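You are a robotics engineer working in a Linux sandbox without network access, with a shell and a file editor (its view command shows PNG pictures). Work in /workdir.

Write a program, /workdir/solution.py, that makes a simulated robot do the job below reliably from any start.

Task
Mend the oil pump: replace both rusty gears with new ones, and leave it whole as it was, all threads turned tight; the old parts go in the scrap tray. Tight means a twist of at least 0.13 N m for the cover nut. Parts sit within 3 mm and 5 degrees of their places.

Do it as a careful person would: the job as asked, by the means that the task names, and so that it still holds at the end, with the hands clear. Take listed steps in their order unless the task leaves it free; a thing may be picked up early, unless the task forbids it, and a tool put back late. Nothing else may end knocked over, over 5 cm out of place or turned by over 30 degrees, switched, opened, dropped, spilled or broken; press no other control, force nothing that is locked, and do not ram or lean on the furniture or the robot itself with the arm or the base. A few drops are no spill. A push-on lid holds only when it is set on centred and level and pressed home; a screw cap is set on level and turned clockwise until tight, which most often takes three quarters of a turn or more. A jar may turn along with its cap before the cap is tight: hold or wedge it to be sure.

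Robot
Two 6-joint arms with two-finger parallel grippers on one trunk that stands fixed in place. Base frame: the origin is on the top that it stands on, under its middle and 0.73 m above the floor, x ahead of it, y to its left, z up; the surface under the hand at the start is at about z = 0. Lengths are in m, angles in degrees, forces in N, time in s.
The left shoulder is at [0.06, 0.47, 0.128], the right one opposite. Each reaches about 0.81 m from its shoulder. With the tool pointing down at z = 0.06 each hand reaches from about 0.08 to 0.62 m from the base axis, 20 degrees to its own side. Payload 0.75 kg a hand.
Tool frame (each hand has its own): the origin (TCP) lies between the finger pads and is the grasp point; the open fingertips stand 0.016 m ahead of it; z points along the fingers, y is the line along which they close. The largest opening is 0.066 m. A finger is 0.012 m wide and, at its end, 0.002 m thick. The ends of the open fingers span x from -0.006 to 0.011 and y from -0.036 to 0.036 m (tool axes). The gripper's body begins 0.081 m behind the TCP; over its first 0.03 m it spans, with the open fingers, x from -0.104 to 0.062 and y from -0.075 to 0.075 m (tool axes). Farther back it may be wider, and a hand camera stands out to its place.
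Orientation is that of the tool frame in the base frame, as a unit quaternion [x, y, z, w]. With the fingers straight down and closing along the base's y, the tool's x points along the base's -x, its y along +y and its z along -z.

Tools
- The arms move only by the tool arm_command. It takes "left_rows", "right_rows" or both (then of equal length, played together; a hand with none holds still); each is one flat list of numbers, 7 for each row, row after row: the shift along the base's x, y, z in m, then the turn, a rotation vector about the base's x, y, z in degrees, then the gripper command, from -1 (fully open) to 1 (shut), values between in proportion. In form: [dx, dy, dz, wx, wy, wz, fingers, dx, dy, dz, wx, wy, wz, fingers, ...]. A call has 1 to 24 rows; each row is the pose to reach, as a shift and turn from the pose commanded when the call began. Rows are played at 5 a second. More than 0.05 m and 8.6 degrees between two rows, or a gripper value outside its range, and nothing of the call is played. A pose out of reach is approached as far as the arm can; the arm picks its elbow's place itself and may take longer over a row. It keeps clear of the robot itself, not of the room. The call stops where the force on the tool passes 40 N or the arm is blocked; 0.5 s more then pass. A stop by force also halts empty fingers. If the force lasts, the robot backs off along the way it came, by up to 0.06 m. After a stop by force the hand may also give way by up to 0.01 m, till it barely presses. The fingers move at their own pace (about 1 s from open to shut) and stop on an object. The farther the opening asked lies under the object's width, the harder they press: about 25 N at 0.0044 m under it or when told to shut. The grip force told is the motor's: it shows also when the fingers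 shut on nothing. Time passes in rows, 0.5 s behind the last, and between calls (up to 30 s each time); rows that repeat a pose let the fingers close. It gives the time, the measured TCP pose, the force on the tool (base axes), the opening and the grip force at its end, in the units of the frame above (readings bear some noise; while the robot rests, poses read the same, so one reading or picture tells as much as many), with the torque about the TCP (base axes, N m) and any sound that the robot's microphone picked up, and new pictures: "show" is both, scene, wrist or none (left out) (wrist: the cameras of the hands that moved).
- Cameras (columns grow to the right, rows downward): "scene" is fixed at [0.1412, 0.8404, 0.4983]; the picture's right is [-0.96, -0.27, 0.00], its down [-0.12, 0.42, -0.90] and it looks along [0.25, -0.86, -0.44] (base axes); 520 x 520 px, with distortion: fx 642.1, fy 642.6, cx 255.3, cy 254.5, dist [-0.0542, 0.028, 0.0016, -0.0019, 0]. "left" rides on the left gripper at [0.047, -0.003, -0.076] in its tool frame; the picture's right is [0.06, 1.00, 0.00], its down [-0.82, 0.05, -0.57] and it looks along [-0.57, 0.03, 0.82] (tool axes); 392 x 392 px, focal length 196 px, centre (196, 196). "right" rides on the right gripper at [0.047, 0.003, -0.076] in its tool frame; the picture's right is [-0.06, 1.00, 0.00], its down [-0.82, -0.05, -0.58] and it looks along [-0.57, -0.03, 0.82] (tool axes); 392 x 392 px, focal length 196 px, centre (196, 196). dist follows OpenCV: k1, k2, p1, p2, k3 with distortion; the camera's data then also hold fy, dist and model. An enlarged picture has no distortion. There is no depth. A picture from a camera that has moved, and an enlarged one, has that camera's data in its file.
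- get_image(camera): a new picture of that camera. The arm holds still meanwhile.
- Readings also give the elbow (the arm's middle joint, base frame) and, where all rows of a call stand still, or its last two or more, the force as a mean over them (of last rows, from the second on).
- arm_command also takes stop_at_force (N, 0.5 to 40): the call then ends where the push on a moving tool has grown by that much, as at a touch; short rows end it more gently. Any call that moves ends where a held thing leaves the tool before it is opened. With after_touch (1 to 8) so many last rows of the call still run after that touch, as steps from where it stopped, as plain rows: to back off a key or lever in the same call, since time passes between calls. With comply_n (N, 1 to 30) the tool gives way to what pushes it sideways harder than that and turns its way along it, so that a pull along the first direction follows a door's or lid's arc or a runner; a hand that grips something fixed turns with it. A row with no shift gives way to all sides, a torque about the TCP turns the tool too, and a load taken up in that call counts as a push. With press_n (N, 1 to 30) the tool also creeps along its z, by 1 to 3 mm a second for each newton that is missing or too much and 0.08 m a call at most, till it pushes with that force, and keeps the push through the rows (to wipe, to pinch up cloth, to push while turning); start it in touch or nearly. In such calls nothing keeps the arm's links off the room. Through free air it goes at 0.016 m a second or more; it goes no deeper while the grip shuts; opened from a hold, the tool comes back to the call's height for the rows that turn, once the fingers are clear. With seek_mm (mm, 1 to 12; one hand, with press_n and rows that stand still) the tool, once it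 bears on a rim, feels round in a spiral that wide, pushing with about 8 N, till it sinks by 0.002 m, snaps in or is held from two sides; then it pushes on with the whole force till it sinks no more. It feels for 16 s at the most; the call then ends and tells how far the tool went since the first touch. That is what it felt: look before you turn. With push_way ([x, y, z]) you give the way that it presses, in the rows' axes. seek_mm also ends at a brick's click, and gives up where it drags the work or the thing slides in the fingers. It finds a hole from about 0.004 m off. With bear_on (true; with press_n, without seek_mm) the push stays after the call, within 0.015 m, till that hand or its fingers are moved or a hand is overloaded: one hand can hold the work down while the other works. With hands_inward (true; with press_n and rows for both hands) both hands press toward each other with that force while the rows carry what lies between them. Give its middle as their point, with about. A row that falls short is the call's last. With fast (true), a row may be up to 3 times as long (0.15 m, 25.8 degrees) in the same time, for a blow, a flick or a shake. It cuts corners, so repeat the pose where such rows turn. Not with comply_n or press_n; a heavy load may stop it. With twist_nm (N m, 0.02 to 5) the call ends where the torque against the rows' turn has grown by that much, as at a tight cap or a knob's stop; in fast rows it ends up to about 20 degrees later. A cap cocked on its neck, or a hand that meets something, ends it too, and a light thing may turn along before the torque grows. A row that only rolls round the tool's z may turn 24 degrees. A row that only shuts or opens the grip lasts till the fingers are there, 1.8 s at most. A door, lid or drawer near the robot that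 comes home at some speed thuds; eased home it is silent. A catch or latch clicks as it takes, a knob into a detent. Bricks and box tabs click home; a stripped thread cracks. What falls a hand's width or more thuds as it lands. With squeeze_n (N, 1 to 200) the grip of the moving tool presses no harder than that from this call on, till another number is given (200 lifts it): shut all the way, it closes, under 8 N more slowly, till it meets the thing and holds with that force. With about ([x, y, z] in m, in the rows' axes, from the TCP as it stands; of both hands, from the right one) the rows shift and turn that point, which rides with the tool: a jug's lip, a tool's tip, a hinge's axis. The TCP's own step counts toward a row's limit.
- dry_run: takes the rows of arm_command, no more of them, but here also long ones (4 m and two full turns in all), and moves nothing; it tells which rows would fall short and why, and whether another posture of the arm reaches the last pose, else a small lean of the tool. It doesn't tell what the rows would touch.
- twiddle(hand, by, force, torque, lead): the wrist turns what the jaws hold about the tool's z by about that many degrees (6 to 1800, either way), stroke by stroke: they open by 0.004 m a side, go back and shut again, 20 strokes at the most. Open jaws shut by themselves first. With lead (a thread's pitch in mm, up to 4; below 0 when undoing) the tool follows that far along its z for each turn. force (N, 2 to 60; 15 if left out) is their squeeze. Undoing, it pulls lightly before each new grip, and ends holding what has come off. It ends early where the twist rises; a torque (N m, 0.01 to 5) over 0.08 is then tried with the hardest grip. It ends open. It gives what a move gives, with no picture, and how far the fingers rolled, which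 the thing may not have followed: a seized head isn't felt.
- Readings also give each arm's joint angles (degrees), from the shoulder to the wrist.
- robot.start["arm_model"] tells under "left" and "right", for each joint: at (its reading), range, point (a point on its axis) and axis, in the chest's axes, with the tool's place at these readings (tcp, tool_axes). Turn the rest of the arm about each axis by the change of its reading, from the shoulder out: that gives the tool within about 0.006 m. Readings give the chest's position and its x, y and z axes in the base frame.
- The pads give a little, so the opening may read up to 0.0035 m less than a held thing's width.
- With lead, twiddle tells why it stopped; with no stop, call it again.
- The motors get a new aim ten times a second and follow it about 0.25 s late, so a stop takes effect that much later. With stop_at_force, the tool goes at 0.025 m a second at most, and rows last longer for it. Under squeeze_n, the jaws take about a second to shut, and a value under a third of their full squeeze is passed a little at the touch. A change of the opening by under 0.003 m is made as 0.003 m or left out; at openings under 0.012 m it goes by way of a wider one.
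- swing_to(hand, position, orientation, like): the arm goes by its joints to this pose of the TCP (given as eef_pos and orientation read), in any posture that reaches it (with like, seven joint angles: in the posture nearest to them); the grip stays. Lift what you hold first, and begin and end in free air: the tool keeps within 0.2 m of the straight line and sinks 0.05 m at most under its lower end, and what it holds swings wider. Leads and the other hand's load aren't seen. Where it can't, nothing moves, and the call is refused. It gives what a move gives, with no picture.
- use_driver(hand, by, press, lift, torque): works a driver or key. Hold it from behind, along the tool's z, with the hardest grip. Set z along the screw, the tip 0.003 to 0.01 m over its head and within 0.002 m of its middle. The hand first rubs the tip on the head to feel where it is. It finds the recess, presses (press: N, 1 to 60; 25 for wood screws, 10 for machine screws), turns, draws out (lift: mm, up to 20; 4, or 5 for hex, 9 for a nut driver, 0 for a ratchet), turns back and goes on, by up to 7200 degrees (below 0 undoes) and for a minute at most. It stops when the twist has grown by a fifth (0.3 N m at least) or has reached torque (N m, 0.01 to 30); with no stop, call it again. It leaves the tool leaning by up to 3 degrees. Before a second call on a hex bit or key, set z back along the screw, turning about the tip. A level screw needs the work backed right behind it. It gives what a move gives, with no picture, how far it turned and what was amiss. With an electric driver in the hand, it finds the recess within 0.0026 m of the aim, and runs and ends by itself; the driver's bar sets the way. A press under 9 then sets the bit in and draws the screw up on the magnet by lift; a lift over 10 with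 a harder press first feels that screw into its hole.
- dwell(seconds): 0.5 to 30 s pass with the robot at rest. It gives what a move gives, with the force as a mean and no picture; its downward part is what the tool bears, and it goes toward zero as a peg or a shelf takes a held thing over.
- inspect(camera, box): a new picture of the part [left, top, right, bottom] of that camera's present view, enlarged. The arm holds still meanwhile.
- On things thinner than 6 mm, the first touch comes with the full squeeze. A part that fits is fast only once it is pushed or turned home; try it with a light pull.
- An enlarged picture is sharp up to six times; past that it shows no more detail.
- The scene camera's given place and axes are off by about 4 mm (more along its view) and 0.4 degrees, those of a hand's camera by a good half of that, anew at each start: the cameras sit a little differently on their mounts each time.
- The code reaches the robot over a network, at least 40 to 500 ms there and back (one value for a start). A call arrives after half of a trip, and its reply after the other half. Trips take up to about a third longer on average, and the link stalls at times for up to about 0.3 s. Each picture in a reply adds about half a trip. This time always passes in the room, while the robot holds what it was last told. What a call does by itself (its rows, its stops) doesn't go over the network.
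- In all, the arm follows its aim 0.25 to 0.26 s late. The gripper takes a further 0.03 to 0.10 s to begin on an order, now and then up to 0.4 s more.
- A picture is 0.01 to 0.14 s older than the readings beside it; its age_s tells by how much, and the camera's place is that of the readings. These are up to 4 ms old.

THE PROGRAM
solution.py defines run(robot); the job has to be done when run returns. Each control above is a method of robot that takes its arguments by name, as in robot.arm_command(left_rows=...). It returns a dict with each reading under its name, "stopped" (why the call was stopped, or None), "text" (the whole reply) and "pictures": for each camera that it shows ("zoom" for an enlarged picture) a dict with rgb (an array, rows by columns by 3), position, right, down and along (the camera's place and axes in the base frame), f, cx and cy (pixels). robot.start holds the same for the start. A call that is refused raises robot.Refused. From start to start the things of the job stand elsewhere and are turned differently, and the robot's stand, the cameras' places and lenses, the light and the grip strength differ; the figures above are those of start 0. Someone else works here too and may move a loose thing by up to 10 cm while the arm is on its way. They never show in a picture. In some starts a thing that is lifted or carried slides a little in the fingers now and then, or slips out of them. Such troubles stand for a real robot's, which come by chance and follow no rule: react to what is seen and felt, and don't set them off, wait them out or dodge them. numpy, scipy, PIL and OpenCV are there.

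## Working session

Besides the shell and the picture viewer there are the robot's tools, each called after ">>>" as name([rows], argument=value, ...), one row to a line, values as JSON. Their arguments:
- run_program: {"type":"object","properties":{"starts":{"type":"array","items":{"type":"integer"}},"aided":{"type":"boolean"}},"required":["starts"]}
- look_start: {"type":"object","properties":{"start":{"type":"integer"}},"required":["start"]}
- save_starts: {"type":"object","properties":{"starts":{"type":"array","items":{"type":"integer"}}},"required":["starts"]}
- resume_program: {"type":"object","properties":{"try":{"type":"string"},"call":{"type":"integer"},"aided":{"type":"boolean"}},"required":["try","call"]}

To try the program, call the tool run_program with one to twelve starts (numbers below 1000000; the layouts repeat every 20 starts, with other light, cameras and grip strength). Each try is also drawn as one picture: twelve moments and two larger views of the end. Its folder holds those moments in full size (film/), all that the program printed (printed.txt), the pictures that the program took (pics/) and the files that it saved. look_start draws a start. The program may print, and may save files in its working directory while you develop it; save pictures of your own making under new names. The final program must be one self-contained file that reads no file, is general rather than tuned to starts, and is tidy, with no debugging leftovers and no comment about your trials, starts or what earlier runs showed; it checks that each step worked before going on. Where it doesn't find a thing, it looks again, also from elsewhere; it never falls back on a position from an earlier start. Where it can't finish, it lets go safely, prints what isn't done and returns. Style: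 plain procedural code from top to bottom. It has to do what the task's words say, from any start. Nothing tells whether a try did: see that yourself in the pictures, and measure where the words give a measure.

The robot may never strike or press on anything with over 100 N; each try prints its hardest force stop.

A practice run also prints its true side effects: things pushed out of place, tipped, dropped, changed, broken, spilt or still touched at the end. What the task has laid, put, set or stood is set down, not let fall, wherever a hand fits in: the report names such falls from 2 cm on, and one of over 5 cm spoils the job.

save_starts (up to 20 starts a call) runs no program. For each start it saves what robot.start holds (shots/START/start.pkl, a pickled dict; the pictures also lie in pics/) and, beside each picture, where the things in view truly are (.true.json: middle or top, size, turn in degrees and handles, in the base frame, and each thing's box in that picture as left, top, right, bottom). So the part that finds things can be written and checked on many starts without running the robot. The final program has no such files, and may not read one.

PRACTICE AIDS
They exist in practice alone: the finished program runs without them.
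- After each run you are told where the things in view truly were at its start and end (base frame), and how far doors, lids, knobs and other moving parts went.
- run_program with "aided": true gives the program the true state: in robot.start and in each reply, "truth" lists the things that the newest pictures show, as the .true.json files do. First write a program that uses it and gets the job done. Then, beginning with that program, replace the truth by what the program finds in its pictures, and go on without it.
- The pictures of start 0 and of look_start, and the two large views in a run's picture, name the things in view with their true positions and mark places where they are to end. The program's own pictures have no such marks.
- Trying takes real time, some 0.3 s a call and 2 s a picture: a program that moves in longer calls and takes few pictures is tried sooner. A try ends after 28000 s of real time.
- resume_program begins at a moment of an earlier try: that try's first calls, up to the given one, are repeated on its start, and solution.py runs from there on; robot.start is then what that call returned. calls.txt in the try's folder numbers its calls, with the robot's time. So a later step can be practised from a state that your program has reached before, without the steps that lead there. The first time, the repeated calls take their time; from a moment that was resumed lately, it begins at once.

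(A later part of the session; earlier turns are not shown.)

View /workdir/tmp/a.png

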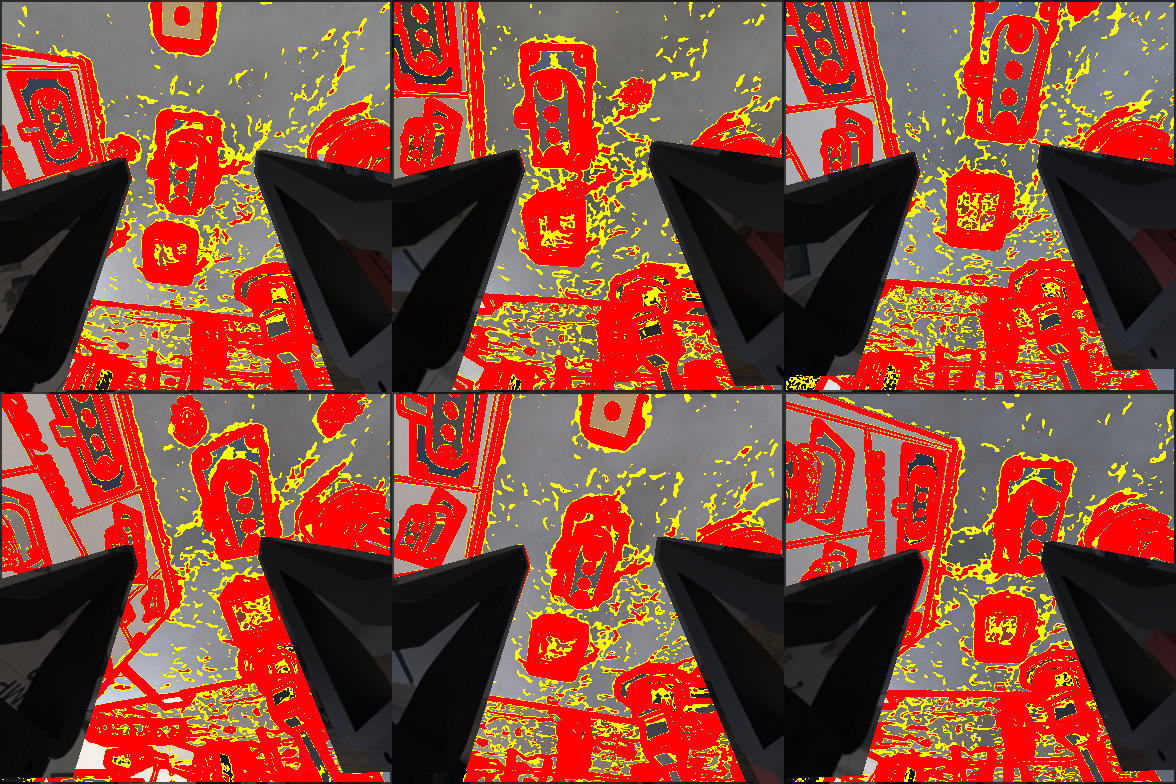

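```bash
cd /workdir && ls src dev && wc -l src/*.py && cat src/10_base.py src/20_shapes.py
```

```text
dev:
d1.py
d2.py
d3.py
d4.py
dbg.py
e1.py
e2.py
e3.py
e4.py
e5.py
e6.py
e7.py
e8.py
e9.py
f1.py
f2.py
f3.py
f4.py
f5.py
k1.py
k2.py
k3.py
k4.py
k5.py
k6.py
k7.py
k8.py
kin0.py
lib.py
lib0.py
map.py
mk.sh
mont.py
setup.py
vis0.py

src:
10_base.py
20_shapes.py
30_models.py
40_fit.py
50_arm.py
60_look.py
  110 src/10_base.py
   91 src/20_shapes.py
   99 src/30_models.py
  135 src/40_fit.py
  230 src/50_arm.py
   58 src/60_look.py
  723 total
"""Mend the oil pump: take it apart, scrap the rusty gears, fit new ones and close it tight.

All work is done in the pump's own frame: origin on the table under its middle, x along
it, z up. The hand cameras fit edge models of the parts, and each fit of the pump also
corrects what the arm believes about its own pose. Lengths are in m, angles in degrees.
"""
from types import SimpleNamespace

import cv2
import numpy as np
from numpy.linalg import inv, norm
from scipy.spatial import ConvexHull
from scipy.spatial.transform import Rotation

RAD = np.pi / 180

# Measures of the parts.
BODY_TOP = 0.052
COVER_HEIGHT = 0.014
COVER_TOP = BODY_TOP + COVER_HEIGHT
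STUD_X = 0.049
STUD_TOP = 0.0808
BORE_X = 0.0153
GEAR_SEAT = 0.012
GEAR_FACE = 0.040
GEAR_HEIGHT = 0.054
NUT_HEIGHT = 0.0119
TRAY_FLOOR = 0.004
TRAY_HEIGHT = 0.035

# Measures of the robot.
OPEN = 0.066
TIP = 0.0163
FRICTION = np.array([0.135, 0.66, 0.38, 0.18, 0.17, 0.19])
TURNING_JOINTS = [0, 1, 3, 4, 5, 6]


class Stuck(Exception):
    """The job cannot be carried on."""


# ---------------------------------------------------------------- poses

def frame(shift=(0, 0, 0), turn=(0, 0, 0)):
    """Pose matrix from a shift and a rotation vector."""
    pose = np.eye(4)
    pose[:3, :3] = cv2.Rodrigues(np.asarray(turn, float) * RAD)[0]
    pose[:3, 3] = shift
    return pose


def flat(x, y, z=0.0, yaw=0.0):
    return frame((x, y, z), (0, 0, yaw))


def from_axes(origin, axes):
    pose = frame(origin)
    pose[:3, :3] = Rotation.from_matrix(np.transpose(axes)).as_matrix()
    return pose


def apply(pose, points):
    return np.asarray(points, float) @ pose[:3, :3].T + pose[:3, 3]


def turn_of(pose):
    return Rotation.from_matrix(pose[:3, :3]).as_rotvec(degrees=True)


def twist_of(pose):
    return np.r_[pose[:3, 3], turn_of(pose)]


def gap(goal, pose):
    """Shift and turn, in the outer frame's axes, that take pose to goal."""
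    return np.r_[goal[:3, 3] - pose[:3, 3], turn_of(goal[:3, :3] @ pose[:3, :3].T)]


def nudged(pose, shift, turn=(0, 0, 0)):
    """The pose shifted, and turned about its own origin, in the outer frame's axes."""
    moved = frame(turn=turn) @ pose
    moved[:3, 3] = pose[:3, 3] + shift
    return moved


def raised(pose, height):
    return nudged(pose, (0, 0, height))


def yaw_of(pose):
    return np.arctan2(pose[1, 0] - pose[0, 1], pose[0, 0] + pose[1, 1]) / RAD


def tilt_of(pose):
    return np.arccos(np.clip(pose[2, 2], -1, 1)) / RAD


def wrapped(angle, period=360):
    return (angle + period / 2) % period - period / 2


def hand_down(point, heading, lean=0.0):
    """Tool pose with its camera looking toward heading, the fingers leaning that way."""
    return flat(*point, heading) @ frame(turn=(0, 180 - lean, 0))


def spread(shift, turn):
    """Covariance of a pose from its standard deviations."""
    return np.diag(np.r_[np.broadcast_to(shift, 3), np.broadcast_to(turn, 3)] ** 2)


# ---------------------------------------------------------------- shapes
# An edge sample is a row: point (3), tangent (3), kind. A solid is a stack of half spaces.

PLAIN, BLUE = 0, 1


def line(start, end, count, kind=PLAIN):
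    start, end = np.array(start, float), np.array(end, float)
    steps = (np.arange(count)[:, None] + 0.5) / count
    tangent = (end - start) / norm(end - start)
    return np.c_[start + (end - start) * steps, np.tile([*tangent, kind], (count, 1))]


def circle(x, y, z, radius, count, kind=PLAIN):
    angle = (np.arange(count) + 0.5) * 2 * np.pi / count
    cos, sin, ones = np.cos(angle), np.sin(angle), np.ones(count)
    return np.c_[x + radius * cos, y + radius * sin, z * ones, -sin, cos, 0 * ones, kind * ones]


def outline(corners, z, pitch, kind=PLAIN):
    return np.vstack([line([*a, z], [*b, z], max(1, round(norm(b - a) / pitch)), kind)
                      for a, b in zip(corners, np.roll(corners, -1, 0))])


def ngon(x, y, radius, count=12, first=0.0):
    angle = (first + np.arange(count) * 360 / count) * RAD
    return np.c_[x + radius * np.cos(angle), y + radius * np.sin(angle)]


def rectangle(half_x, half_y):
    return np.array([[1, 1], [-1, 1], [-1, -1], [1, -1]]) * [half_x, half_y]


def rounded(half_x, half_y, radius, facets):
    angle = (90 * np.arange(4)[:, None] + np.linspace(0, 90, facets + 1)) * RAD
    arcs = radius * np.stack([np.cos(angle), np.sin(angle)], -1)
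    return (rectangle(half_x - radius, half_y - radius)[:, None] + arcs).reshape(-1, 2)


def prism(corners, low, high):
    sides = np.roll(corners, -1, 0) - corners
    normals = np.c_[sides[:, 1], -sides[:, 0]] / norm(sides, axis=1)[:, None]
    walls = np.c_[normals, np.zeros(len(normals)), -(normals * corners).sum(1)]
    return np.vstack([walls, [0, 0, 1, -high], [0, 0, -1, low]])


def hull(points):
    return np.unique(ConvexHull(points).equations.round(6), axis=0)


def placed(solids, pose):
    back = inv(pose)
    return [solid @ back for solid in solids]


def moved_edges(edges, pose):
    return np.c_[apply(pose, edges[:, :3]), edges[:, 3:6] @ pose[:3, :3].T, edges[:, 6]]


def faces(edges, eye):
    """Which samples of an anticlockwise outline lie on walls that face the eye."""
    return (np.c_[edges[:, 4], -edges[:, 3]] * (eye[:2] - edges[:, :2])).sum(1) > 0


def flanks(x, y, low, high, radius, eye, count):
    """The two lines that bound an upright cylinder as seen from the eye."""
    toward = eye[:2] - (x, y)
    side = np.arccos(min(1, radius / norm(toward)))
    angles = np.arctan2(toward[1], toward[0]) + np.array([side, -side])
    feet = np.c_[x + radius * np.cos(angles), y + radius * np.sin(angles)]
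    return np.vstack([line([*foot, low], [*foot, high], count) for foot in feet])


def hidden(points, eye, solids):
    """Which points have a solid between them and the eye."""
    result = np.zeros(len(points), bool)
    for solid in solids:
        near = points @ solid[:, :3].T + solid[:, 3] + 0.0004
        far = solid[:, :3] @ eye + solid[:, 3] + 0.0004
        crossing = near / (near - far + 1e-12)
        enter = np.where((near > 0) & (far <= 0), crossing, 0).max(1)
        leave = np.where((near <= 0) & (far > 0), crossing, 1).min(1)
        result |= (leave > enter) & ~((near > 0) & (far > 0)).any(1)
    return result


def room(points, solids):
    """How far, at least, each point is from the nearest solid."""
    return np.min([(points @ solid[:, :3].T + solid[:, 3]).max(-1) for solid in solids], axis=0)
```

```bash
cd /workdir && cat src/30_models.py src/40_fit.py
```

```text
# ---------------------------------------------------------------- models of the things
# A model gives the edge samples that can be seen from an eye point, in the thing's own frame.

BODY = rounded(0.0631, 0.0272, 0.020, 5)
PLATE = rectangle(0.0923, 0.0482)
BOLTS = rectangle(0.0823, 0.0382)
HEXAGON = ngon(0, 0, 0.0098, 6, 30)
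TRAY_RIM = rounded(0.085, 0.060, 0.012, 3)
TOOTH = np.array([[11, -1.33], [13.8, -1.37], [17, -0.8], [17, 0.8], [13.8, 1.37], [11, 1.33]]) / 1000
TEETH = [flat(0, 0, 0, 36 * k) for k in range(10)]
GEAR_RIM = np.vstack([TOOTH @ tooth[:2, :2].T for tooth in TEETH])
FINGER_LINES = np.array([[[7.31, 0.01, 16.43], [-1.63, -0.09, 16.2]],
                         [[-1.93, -0.11, 15.91], [-24.03, 6.07, -44.46]],
                         [[7.57, 2.36, 16.2], [15.9, 20.21, -25.0]],
                         [[1.32, 1.89, -1.8], [-10.47, 5.07, -34.51]]]) / 1000
FINGER_CORNERS = np.array([[8.5, -1, 17], [-3, -1, 17], [8.5, 3, 17], [-3, 3, 17],
                           [-31, 6, -60], [-31, 45, -60], [24, 45, -60], [24, 6, -60]]) / 1000

STUD_SOLIDS = [prism(ngon(x, 0, 0.005), 0, STUD_TOP) for x in (STUD_X, -STUD_X)]
PUMP_SOLIDS = [prism(BODY, 0, BODY_TOP - 0.001), *STUD_SOLIDS,
               *[prism(ngon(*bolt, 0.005), 0, 0.012) for bolt in BOLTS],
               prism(rectangle(0.011, 0.014) + (0, 0.042), 0.018, 0.042),
               prism(rectangle(0.009, 0.009) + (-0.025, -0.036), 0.018, 0.040)]
COVER_SOLIDS = [prism(BODY, 0, COVER_HEIGHT)]
NUT_SOLIDS = [prism(HEXAGON, 0, 0.010), prism(ngon(0, 0, 0.0078), 0, NUT_HEIGHT)]
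GEAR_SOLIDS = [prism(ngon(0, 0, 0.006), 0, 0.053), prism(ngon(0, 0, 0.0112, 20), 0.013, 0.039),
               *[prism(rectangle(0.0168, 0.0014), 0.014, 0.039) @ tooth for tooth in TEETH[:5]]]


def finger_edges(width):
    edges = np.vstack([line(a + 0.12 * (b - a), b - 0.08 * (b - a), count)
                       for (a, b), count in zip(FINGER_LINES, (6, 30, 24, 12))])
    edges[:, 1] += width / 2
    return np.vstack([edges, edges * [1, -1, 1, 1, -1, 1, 1]])


def finger_solids(width):
    return [hull((FINGER_CORNERS + [0, width / 2, 0]) * [1, side, 1]) for side in (1, -1)]


def unhidden(edges, eye, solids):
    return edges[~hidden(edges[:, :3], eye, solids)]


PLATE_FOOT, PLATE_RIM = (outline(PLATE, z, 0.0045, BLUE) for z in (0.0004, 0.0052))
BODY_FOOT = outline(BODY, 0.0056, 0.004, BLUE)
PUMP_MARKS = np.vstack([outline(BODY, BODY_TOP, 0.0035),
                        *[circle(*bolt, 0.0075, 0.00725, 16, BLUE) for bolt in BOLTS],
                        *[circle(x, 0, STUD_TOP, 0.0038, 16) for x in (STUD_X, -STUD_X)]])
BORE_RIMS = np.vstack([rim[rim[:, 0] * x > 0.002 * BORE_X] for x in (BORE_X, -BORE_X)
                       for rim in [circle(x, 0, 0.0514, 0.01815, 48)]])
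COVER_FOOT = outline(BODY, 0, 0.004)
COVER_MARKS = np.vstack([outline(rounded(0.0633, 0.02735, 0.0203, 5), COVER_HEIGHT, 0.003),
                         *[circle(side * x, 0, z, radius, 18) for side in (1, -1) for x, z, radius in (
                             (BORE_X, COVER_HEIGHT, 0.00775), (BORE_X, 0.0127, 0.00625),
                             (STUD_X, COVER_HEIGHT, 0.00685), (STUD_X, 0.0127, 0.00535))]])
NUT_MARKS = np.vstack([circle(0, 0, NUT_HEIGHT, 0.00787, 28), circle(0, 0, NUT_HEIGHT, 0.00566, 20),
                       circle(0, 0, 0.0012, 0.01078, 32), outline(HEXAGON, 0.0109, 0.0025),
                       *[line([*corner, 0.004], [*corner, 0.0095], 3) for corner in HEXAGON]])
GEAR_MARKS = np.vstack([outline(GEAR_RIM, GEAR_FACE, 0.002), circle(0, 0, GEAR_HEIGHT, 0.0046, 18),
                        circle(0, 0, 0.0526, 0.006, 18), circle(0, 0, GEAR_FACE, 0.006, 18),
                        *[moved_edges(line([0.018, y, 0.015], [0.018, y, 0.037], 5), tooth)
                          for tooth in TEETH for y in (0.00075, -0.00075)]])


def pump_edges(eye):
    return unhidden(np.vstack([PLATE_FOOT[faces(PLATE_FOOT, eye)], PLATE_RIM[~faces(PLATE_RIM, eye)],
                               BODY_FOOT[faces(BODY_FOOT, eye)], PUMP_MARKS]), eye, PUMP_SOLIDS)


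def open_pump_edges(eye):
    return np.vstack([pump_edges(eye), unhidden(BORE_RIMS, eye, STUD_SOLIDS)])


def closed_pump_edges(eye):
    lid = flat(0, 0, BODY_TOP)
    top = moved_edges(COVER_MARKS[np.abs(np.abs(COVER_MARKS[:, 0]) - STUD_X) ** 2
                                  + COVER_MARKS[:, 1] ** 2 > 0.008 ** 2], lid)
    return np.vstack([unhidden(pump_edges(eye), eye, placed(COVER_SOLIDS, lid)),
                      unhidden(top, eye, STUD_SOLIDS)])


def cover_edges(eye):
    return np.vstack([COVER_MARKS, COVER_FOOT[faces(COVER_FOOT, eye)]])


def nut_edges(eye):
    return unhidden(NUT_MARKS, eye, NUT_SOLIDS)


def gear_edges(eye):
    stub = flanks(0, 0, 0.041, 0.052, 0.006, eye, 6)
    return unhidden(np.vstack([GEAR_MARKS, stub]), eye, GEAR_SOLIDS)


def tray_edges(eye):
    return outline(TRAY_RIM, TRAY_HEIGHT, 0.005)

# ---------------------------------------------------------------- fitting models to pictures

def view_of(picture):
    image = cv2.GaussianBlur(picture["rgb"].astype(np.float32), (0, 0), 0.6)
    return SimpleNamespace(
        image=image, clear=np.pad(np.ones((len(image) - 4,) * 2, np.uint8), 2), tensors={},
        told=from_axes(picture["position"], [picture["right"], picture["down"], picture["along"]]),
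        focal=float(picture["f"]), centre=np.float32([picture["cx"], picture["cy"]]) - 0.5)


def project(view, points):
    return points[..., :2] / np.maximum(points[..., 2:], 1e-3) * view.focal + view.centre


def sample(image, pixels):
    pixels = pixels.astype(np.float32)
    return cv2.remap(image, pixels[..., 0], pixels[..., 1], cv2.INTER_LINEAR,
                     borderMode=cv2.BORDER_REPLICATE)


def in_picture(view, pixels):
    return ((pixels > 2) & (pixels < len(view.image) - 3)).all(-1)


def blueness(image):
    return (image[..., 2] - image[..., 0]) / (image[..., 2] + image[..., 0] + 20)


def edge_pixels(view, edges, pose):
    """Pixels and unit normals of edge samples; pose is that of their frame in the camera's."""
    points = apply(pose, edges[:, :3])
    pixels = project(view, points)
    along = project(view, points + 1e-4 * edges[:, 3:6] @ pose[:3, :3].T) - pixels
    along /= norm(along, axis=1)[:, None] + 1e-12
    return pixels, np.c_[along[:, 1], -along[:, 0]]


def edges_nearby(view, edges, pose, reach):
    """For each sample its normal, and the place and weight of picture edges along it."""
    pixels, normals = edge_pixels(view, edges, pose)
    steps = np.arange(-reach - 1, reach + 1.01, 0.5)
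    grid = pixels[:, None] + steps[None, :, None] * normals[:, None]
    sideways = (normals[:, ::-1] * [-1, 1])[:, None]
    profile = sum(sample(view.image, grid + k * sideways) for k in (-1.5, -0.5, 0.5, 1.5)) / 4
    change = profile[:, 2:] - profile[:, :-2]
    light = change.mean(2)
    colour = norm(change - light[..., None], axis=2)
    plain = np.hypot(light, 1.5 * colour) / (profile[:, 1:-1].mean(2) + 25)
    blue = blueness(profile)
    strength = np.where(edges[:, 6:] == BLUE, 2 * np.abs(blue[:, 2:] - blue[:, :-2]), plain)
    before, here, after = strength[:, :-2], strength[:, 1:-1], strength[:, 2:]
    peaks = np.where((here > before) & (here >= after) & (here > 0.02), here, 0)
    places = steps[2:-2] + 0.25 * (before - after) / np.minimum(before - 2 * here + after, -1e-9)
    best = np.argsort(-peaks, axis=1)[:, :5]
    places = np.take_along_axis(np.where(peaks > 0, places, 0), best, 1)
    peaks = np.take_along_axis(peaks, best, 1)
    weights = peaks ** 2 / (peaks ** 2 + 0.06 ** 2) * np.sqrt(peaks / (peaks[:, :1] + 1e-9))
    return normals, (normals * pixels).sum(1)[:, None] + places, weights


def visible(view, model, pose, solids):
    """The model's edge samples that the picture can show; solids are in the camera's frame."""
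    edges = model(inv(pose)[:3, 3])
    points = apply(pose, edges[:, :3])
    shown = in_picture(view, project(view, points)) & (points[:, 2] > 0.02)
    return edges[shown & ~hidden(points, np.zeros(3), solids)]


def fit_model(view, model, expected, doubt, solids=(), start=None, widths=(3, 2, 1.4, 1, 0.7)):
    """Pose of a model in the camera's frame, from its edges and an expected pose.

    Gives the pose, its covariance about the model's own axes and the share of edges found.
    """
    pose = expected if start is None else start
    trust = inv(doubt)
    for width in widths:
        edges = visible(view, model, pose, solids)
        if len(edges) < 12:
            return expected, doubt, 0.0
        normals, places, weights = edges_nearby(view, edges, pose, int(3 * width + 1))
        for _ in range(3):
            points = apply(pose, edges[:, :3])
            misses = places - (normals * project(view, points)).sum(1)[:, None]
            votes = weights * np.exp(-0.5 * (misses / width) ** 2)
            total = votes.sum(1)
            miss = (votes * misses).sum(1) / (total + 1e-12)
            found = total / (total + 0.15)
            slope = np.c_[normals, -(normals * points[:, :2]).sum(1) / points[:, 2]]
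            slope = slope * view.focal / points[:, 2:] @ pose[:3, :3]
            slope = np.c_[slope, np.cross(edges[:, :3], slope) * RAD]
            weighted = slope.T * found / max(1.0, 0.5 * width ** 2)
            covariance = inv(weighted @ slope + trust)
            step = covariance @ (weighted @ miss - trust @ twist_of(inv(expected) @ pose))
            pose = pose @ frame(step[:3], step[3:])
    return pose, covariance, found.mean()


def edge_tensor(view, blur):
    """Squared gradients (xx, xy, yy) of light and colour, fit for scoring edge directions."""
    if blur not in view.tensors:
        image = np.log(cv2.GaussianBlur(view.image, (0, 0), blur) + 25)
        light = image.mean(2, keepdims=True)
        image = np.dstack([light, 1.5 * (image - light)])
        dx, dy = (cv2.Sobel(image, cv2.CV_32F, *order) * blur / 8 for order in ((1, 0), (0, 1)))
        tensor = np.dstack([(dx * dx).sum(2), (dx * dy).sum(2), (dy * dy).sum(2)])
        tensor /= tensor[..., :1] + tensor[..., 2:] + SOFT ** 2
        view.tensors[blur] = tensor * view.clear[..., None]
    return view.tensors[blur]
SOFT=.025

def best_match(view, model, poses, shifts, solids=(), blur=1.3, most=150):
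    """The pose, among poses each moved by shifts (camera axes), that lies best on the edges."""
    tensor = edge_tensor(view, blur)
    best, best_score = poses[0], 0.0
    for pose in poses:
        edges = model(inv(pose)[:3, 3])
        edges = edges[~hidden(apply(pose, edges[:, :3]), np.zeros(3), solids)]
        if len(edges) < 12:
            continue
        edges = edges[np.linspace(0, len(edges) - 1, min(most, len(edges))).astype(int)]
        x, y = edge_pixels(view, edges, pose)[1].T
        across = np.c_[x * x - y * y, 4 * x * y, y * y - x * x].astype(np.float32)
        points = apply(pose, edges[:, :3]).astype(np.float32)[None] + shifts.astype(np.float32)[:, None]
        scores = sample(tensor, project(view, points)).reshape(len(shifts), -1) @ across.ravel() / len(edges)
        if scores.max() > best_score:
            best, best_score = nudged(pose, shifts[scores.argmax()]), scores.max()
    return best, best_score


def lattice(spans, step):
    """Points of a grid about the origin that reaches spans along x, y and z."""
    axes = [np.arange(-int(span / step), int(span / step) + 1) * step for span in spans]
    return np.stack(np.meshgrid(*axes), -1).reshape(-1, 3)
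```

```bash
cd /workdir && cat src/50_arm.py src/60_look.py
```

```text
# ---------------------------------------------------------------- the arms
# What an arm believes is a vector of errors: its base (6), its joints' zeros (6), the
# bending of its shoulder (1), and what is left over at the place where it now is (6).

LEFT_OVER = spread(0.001, 0.2)
FIRST_DOUBT = np.diag(np.r_[0.012, 0.012, 0.003, 0.5, 0.5, 3.0,
                            1.0, 1.0, 1.5, 2.5, 2.5, 2.5, 1.0, np.sqrt(np.diag(LEFT_OVER))] ** 2)


def make_arm(robot, name):
    model = robot.start["arm_model"][name]
    chest = np.array(robot.start["chest position"])
    axes = np.array(model["axis"])[TURNING_JOINTS]
    arm = SimpleNamespace(
        robot=robot, name=name, base=np.eye(4),
        zero=np.array(model["at"])[TURNING_JOINTS], limits=np.array(model["range"])[TURNING_JOINTS],
        pivots=np.array(model["point"])[TURNING_JOINTS] + chest,
        axes=axes / norm(axes, axis=1)[:, None],
        home=from_axes(model["tcp"] + chest, model["tool_axes"]),
        errors=np.zeros(19), doubt=FIRST_DOUBT.copy(),  droop=np.zeros(6),
        width=robot.start[name + "_grip_width"], grip=-1.0, load=None)
    arm.joints = arm.zero.copy()
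    arm.told_mount = inv(arm.home) @ view_of(robot.start["pictures"][name]).told
    arm.mount = arm.told_mount
    arm.command = aim(arm, arm.joints)
    return arm


def chain(arm, joints):
    """Tool pose, and a point and the direction of each joint's axis, in the base frame."""
    pose, pivots, axes = np.eye(4), [], []
    for pivot, axis, angle in zip(arm.pivots, arm.axes, joints - arm.zero):
        pivots.append(pose[:3, :3] @ pivot + pose[:3, 3])
        axes.append(pose[:3, :3] @ axis)
        link = frame(turn=axis * angle)
        link[:3, 3] = pivot - link[:3, :3] @ pivot
        pose = pose @ link
    return pose @ arm.home, np.array(pivots), np.array(axes)


def joints_at(arm, goal, guess):
    """Joint angles near guess that give a pose in the base frame, or None."""
    joints = np.array(guess, float)
    for _ in range(25):
        pose, pivots, axes = chain(arm, joints)
        slopes = np.vstack([np.cross(axes, pose[:3, 3] - pivots).T * RAD, axes.T])
        step = np.linalg.lstsq(slopes, gap(goal, pose), rcond=1e-8)[0]
        joints += step * min(1, 25 / (np.abs(step).max() + 1e-12))
        if np.abs(step).max() < 0.01:
            return joints
    return None


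def overhang(arm, joints):
    """How far elbow and wrist stand out from the shoulder, as weighed by gravity."""
    pivots = chain(arm, joints)[1]
    out = np.cross(pivots[2:5] - pivots[1], (0, 0, -1)) @ chain(arm, joints)[2][1]
    return 0.3 * out[0] + out[2]


def bent(arm, joints):
    """What the links' angles differ from the motors' angles by."""
    return arm.errors[6:12] + np.eye(6)[1] * (2 + arm.errors[12]) * (overhang(arm, joints) - 0.45)


def footing(arm):
    return frame(arm.errors[:3], arm.errors[3:6]) @ arm.base


def tool_pose(arm, joints=None):
    """Where the tool truly is, in the pump's frame."""
    joints = arm.joints if joints is None else joints
    pose = footing(arm) @ chain(arm, joints + bent(arm, joints))[0]
    return nudged(pose, arm.errors[13:16], arm.errors[16:])


def readings_for(arm, goal, guess=None):
    """The joint readings at which the tool truly has a pose, or None."""
    goal = inv(footing(arm)) @ nudged(goal, -arm.errors[13:16], -arm.errors[16:])
    if guess is None:
        out = goal[:2, 3] - arm.pivots[0, :2]
        bearing = np.arctan2(out[1], out[0]) / RAD
        heading = np.arctan2(goal[1, 1], goal[0, 1]) / RAD - 90
        way = arm.axes[0, 2]
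        guess = [way * bearing, 10, 90, 0, 80, way * wrapped(bearing - heading)]
    links = joints_at(arm, goal, guess)
    return None if links is None else links - bent(arm, links)


def take_reading(arm, pose, guess):
    """Follow the arm to a pose that its motors tell, forgetting what held only at the old place."""
    joints = joints_at(arm, pose, guess)
    joints = np.array(guess) if joints is None else joints
    change = gap(pose, chain(arm, arm.joints)[0])
    keep = np.exp(-norm(change[:3]) / 0.15 - norm(change[3:]) / 200)
    arm.errors[13:] *= keep
    arm.doubt[13:] *= keep
    arm.doubt[:, 13:] *= keep
    arm.doubt[13:, 13:] += LEFT_OVER * (1 - keep ** 2 + 0.02)
    arm.joints = joints


def act(arm, control, **arguments):
    """Call a control of the robot and take in the arm's readings."""
    reply = getattr(arm.robot, control)(**arguments)
    pose = frame(reply[arm.name + "_eef_pos"])
    pose[:3, :3] = Rotation.from_quat(reply[arm.name + "_orientation"]).as_matrix()
    take_reading(arm, pose, np.array(reply[arm.name + "_joint angles"])[TURNING_JOINTS])
    arm.width = reply[arm.name + "_grip_width"]
    return reply


def error_slopes(arm):
    """How the hand moves, as a twist about the pump's origin, with each of the arm's errors."""
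    _, pivots, axes = chain(arm, arm.joints + bent(arm, arm.joints))
    pivots, axes = apply(footing(arm), pivots), axes @ footing(arm)[:3, :3].T
    by_joint = np.vstack([np.cross(pivots, axes).T * RAD, axes.T])
    by_place = np.eye(6)
    by_place[:3, 3:] = np.cross(tool_pose(arm)[:3, 3], np.eye(3)).T * RAD
    return np.c_[np.eye(6), by_joint, by_joint[:, 1] * (overhang(arm, arm.joints) - 0.45), by_place]


def correct_belief(arm, seen, covariance):
    """Take in a tool pose that a fit gave, with the arm's own belief as its expectation."""
    slopes = error_slopes(arm)
    before = slopes @ arm.doubt @ slopes.T
    gain = arm.doubt @ slopes.T @ inv(before)
    for _ in range(3):
        arm.errors += gain @ twist_of(seen @ inv(tool_pose(arm)))
    arm.doubt -= gain @ (before - covariance) @ gain.T


def aim(arm, joints, way=0):
    """The command that holds the joints against gravity, and against friction if they go that way."""
    sag = np.array([0, -2.5 * overhang(arm, joints), -0.35, 0, 0, 0]) + arm.droop
    return chain(arm, joints + sag + way * FRICTION)[0]


def play(arm, poses, **options):
    """Send commanded poses (base frame) as rows and keep track of the last one."""
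    for first in range(0, len(poses), 24):
        part = poses[first:first + 24]
        rows = [float(v) for pose in part for v in (*gap(pose, arm.command), arm.grip)]
        reply = act(arm, "arm_command", **{arm.name + "_rows": rows}, **options)
        if reply["stopped"]:
            arm.command = chain(arm, arm.joints)[0]
            break
        arm.command = part[-1]
    return reply


def follow(arm, path, least=1.0, **options):
    """Lead the joints along a path and let them rest; learn from those that went at least so far."""
    anchor, way, run, poses = arm.joints.copy(), np.zeros(6), np.zeros(6), []
    for joints in path:
        step = np.where(np.abs(joints - anchor) > 0.04, joints - anchor, 0)
        run = np.where(step * way < 0, 0, run) + np.abs(step)
        way = np.where(step == 0, way, np.sign(step))
        anchor += step
        poses.append(aim(arm, joints, way))
    reply = play(arm, poses + [poses[-1], aim(arm, path[-1])], **options)
    if not reply["stopped"]:
        arm.droop += 0.3 * np.clip(path[-1] - arm.joints, -0.8, 0.8) * (run > least)
    return reply


def move(arm, goal, speed=0.15, **options):
    """Take the tool along a straight line to a pose, starting and ending gently."""
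    start, here = arm.joints, tool_pose(arm)
    end = readings_for(arm, goal)
    if end is None:
        raise Stuck(f"the {arm.name} arm cannot reach a place where it is needed")
    turn = max(norm(gap(goal, here)[3:]), abs(end[5] - start[5] - end[0] + start[0]))
    count = int(np.ceil(max(norm(goal[:3, 3] - here[:3, 3]) / (0.2 * speed), turn / 6.5) * 1.2)) + 1
    pace = np.minimum(np.minimum(np.arange(count) + 1, count - np.arange(count) - 0.5), 2.5)
    path = []
    for share in np.cumsum(pace) / pace.sum():
        between = start + share * (end - start)
        pose = tool_pose(arm, between)
        pose[:3, 3] = here[:3, 3] + share * (goal[:3, 3] - here[:3, 3])
        joints = readings_for(arm, pose, between)
        path.append(between if joints is None else joints)
    return follow(arm, path, **options)


def settle(arm, goal, within=0.0006, height=0.0012, spot=(0, 0, 0), tries=8):
    """Bring a spot of the tool to where goal has it, by the joints that move most finely."""
    def miss_of(goal, pose):
        return np.r_[apply(goal, spot) - apply(pose, spot), gap(goal, pose)[3:]]

    for _ in range(tries):
        here = tool_pose(arm)
        miss = miss_of(goal, here)
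        if norm(miss[:2]) > 0.003 or abs(miss[2]) > 0.005 or norm(miss[3:5]) > 1.3:
            move(arm, goal, speed=0.05, least=0.2)
            continue
        wrong = np.array([norm(miss[:2]) > within] * 2 + [abs(miss[2]) > height, abs(miss[5]) > 0.5])
        if not wrong.any():
            return True
        wrong[:2] = True
        joints, axes = np.array([0, 4, 1, 5])[wrong], np.array([0, 1, 2, 5])[wrong]
        slopes = np.array([miss_of(tool_pose(arm, arm.joints + 0.1 * np.eye(6)[joint]), here)[axes] * 10
                           for joint in joints]).T
        target = arm.joints.copy()
        target[joints] += np.clip(np.linalg.solve(slopes, miss[axes]), -1.5, 1.5)
        follow(arm, [target], least=0.04)
    return False


def open_to(arm, width):
    """Ask for an opening; the next rows carry it out."""
    arm.grip = float(np.clip(1 - 2 * width / OPEN, -1, 1))


def set_fingers(arm, width, **options):
    open_to(arm, width)
    return play(arm, [arm.command], **options)


def rest(arm):
    """Stop pressing on whatever the hand touches."""
    return play(arm, [aim(arm, arm.joints)])


def roll(arm, angle, step=23.0, rise=0.0, **options):
    """Set the fingers, then turn the hand about its own axis, anticlockwise as seen from above."""
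    count = int(np.ceil(abs(angle) / step))
    poses = [arm.command @ frame(turn=(0, 0, -angle * k / count)) for k in range(count + 1)]
    return play(arm, poses + [raised(poses[-1], rise)] * bool(rise), **options)

# ---------------------------------------------------------------- looking

def look(arm, box=(48, 0, 344, 296)):
    """An enlarged picture of the hand camera, with the camera's believed pose."""
    view = view_of(arm.robot.inspect(camera=arm.name, box=[int(v) for v in box])["pictures"]["zoom"])
    take_reading(arm, view.told @ inv(arm.told_mount), arm.joints)
    view.pose = tool_pose(arm) @ arm.mount
    view.fingers = placed(finger_solids(arm.width), inv(arm.mount))
    for side in (1, -1):
        corners = apply(inv(arm.mount), (FINGER_CORNERS + [0, arm.width / 2, 0]) * [1, side, 1])
        cv2.fillConvexPoly(view.clear, cv2.convexHull(project(view, corners).astype(np.int32)), 0)
    view.joints = arm.joints
    return view


def search(view, model, poses, centre, span, step, blur):
    """The best match on each tile of the table around centre, as (score, pose), best first."""
    back, tile = inv(view.pose), 32 * step
    shifts = lattice([tile / 2, tile / 2, 0], step) @ back[:3, :3].T
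    hits = []
    for middle in lattice([span + tile / 2, span + tile / 2, 0], tile) + (*centre, 0):
        pixel = project(view, apply(back, middle))
        if (np.abs(pixel / len(view.image) - 0.5) < 0.6).all():
            pose, score = best_match(view, model, [back @ flat(*middle) @ pose for pose in poses], shifts,
                                     blur=blur, most=100)
            hits.append((score, view.pose @ pose))
    return sorted(hits, key=lambda hit: -hit[0])


def calibrate_mount(arm, view):
    """Find how the camera sits on the hand from where it sees the fingers."""
    edges = finger_edges(arm.width)
    expected = inv(arm.told_mount)
    start, _ = best_match(view, lambda eye: edges, [expected], lattice([0.008] * 3, 0.0008))
    pose, _, found = fit_model(view, lambda eye: edges, expected, spread(0.01, 0.02), start=start,
                               widths=(2, 1.4, 1, 0.7))
    if found > 0.6:
        arm.mount = inv(pose)
    return found


def sight_pump(arm, view, model, solids=()):
    """Fit the pump in a picture and correct the arm's belief by it."""
    slopes = error_slopes(arm)
    doubt = slopes @ arm.doubt @ slopes.T
    expected = inv(view.pose)
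    solids = view.fingers + placed(solids, expected)
    start = None
    if doubt[0, 0] + doubt[1, 1] > 0.003 ** 2:
        poses = [expected @ flat(0, 0, z, yaw) for z in (-0.01, 0, 0.01) for yaw in (-5, -2.5, 0, 2.5, 5)]
        start, _ = best_match(view, model, poses, lattice([0.03, 0.03, 0], 0.002) @ expected[:3, :3].T, solids, 2.5)
    pose, covariance, found = fit_model(view, model, expected, doubt, solids, start, (4, 3, 2, 1.4, 1, 0.7))
    if found > 0.55:
        correct_belief(arm, inv(pose) @ inv(arm.mount), covariance)
        view.pose = tool_pose(arm) @ arm.mount
    return found
```

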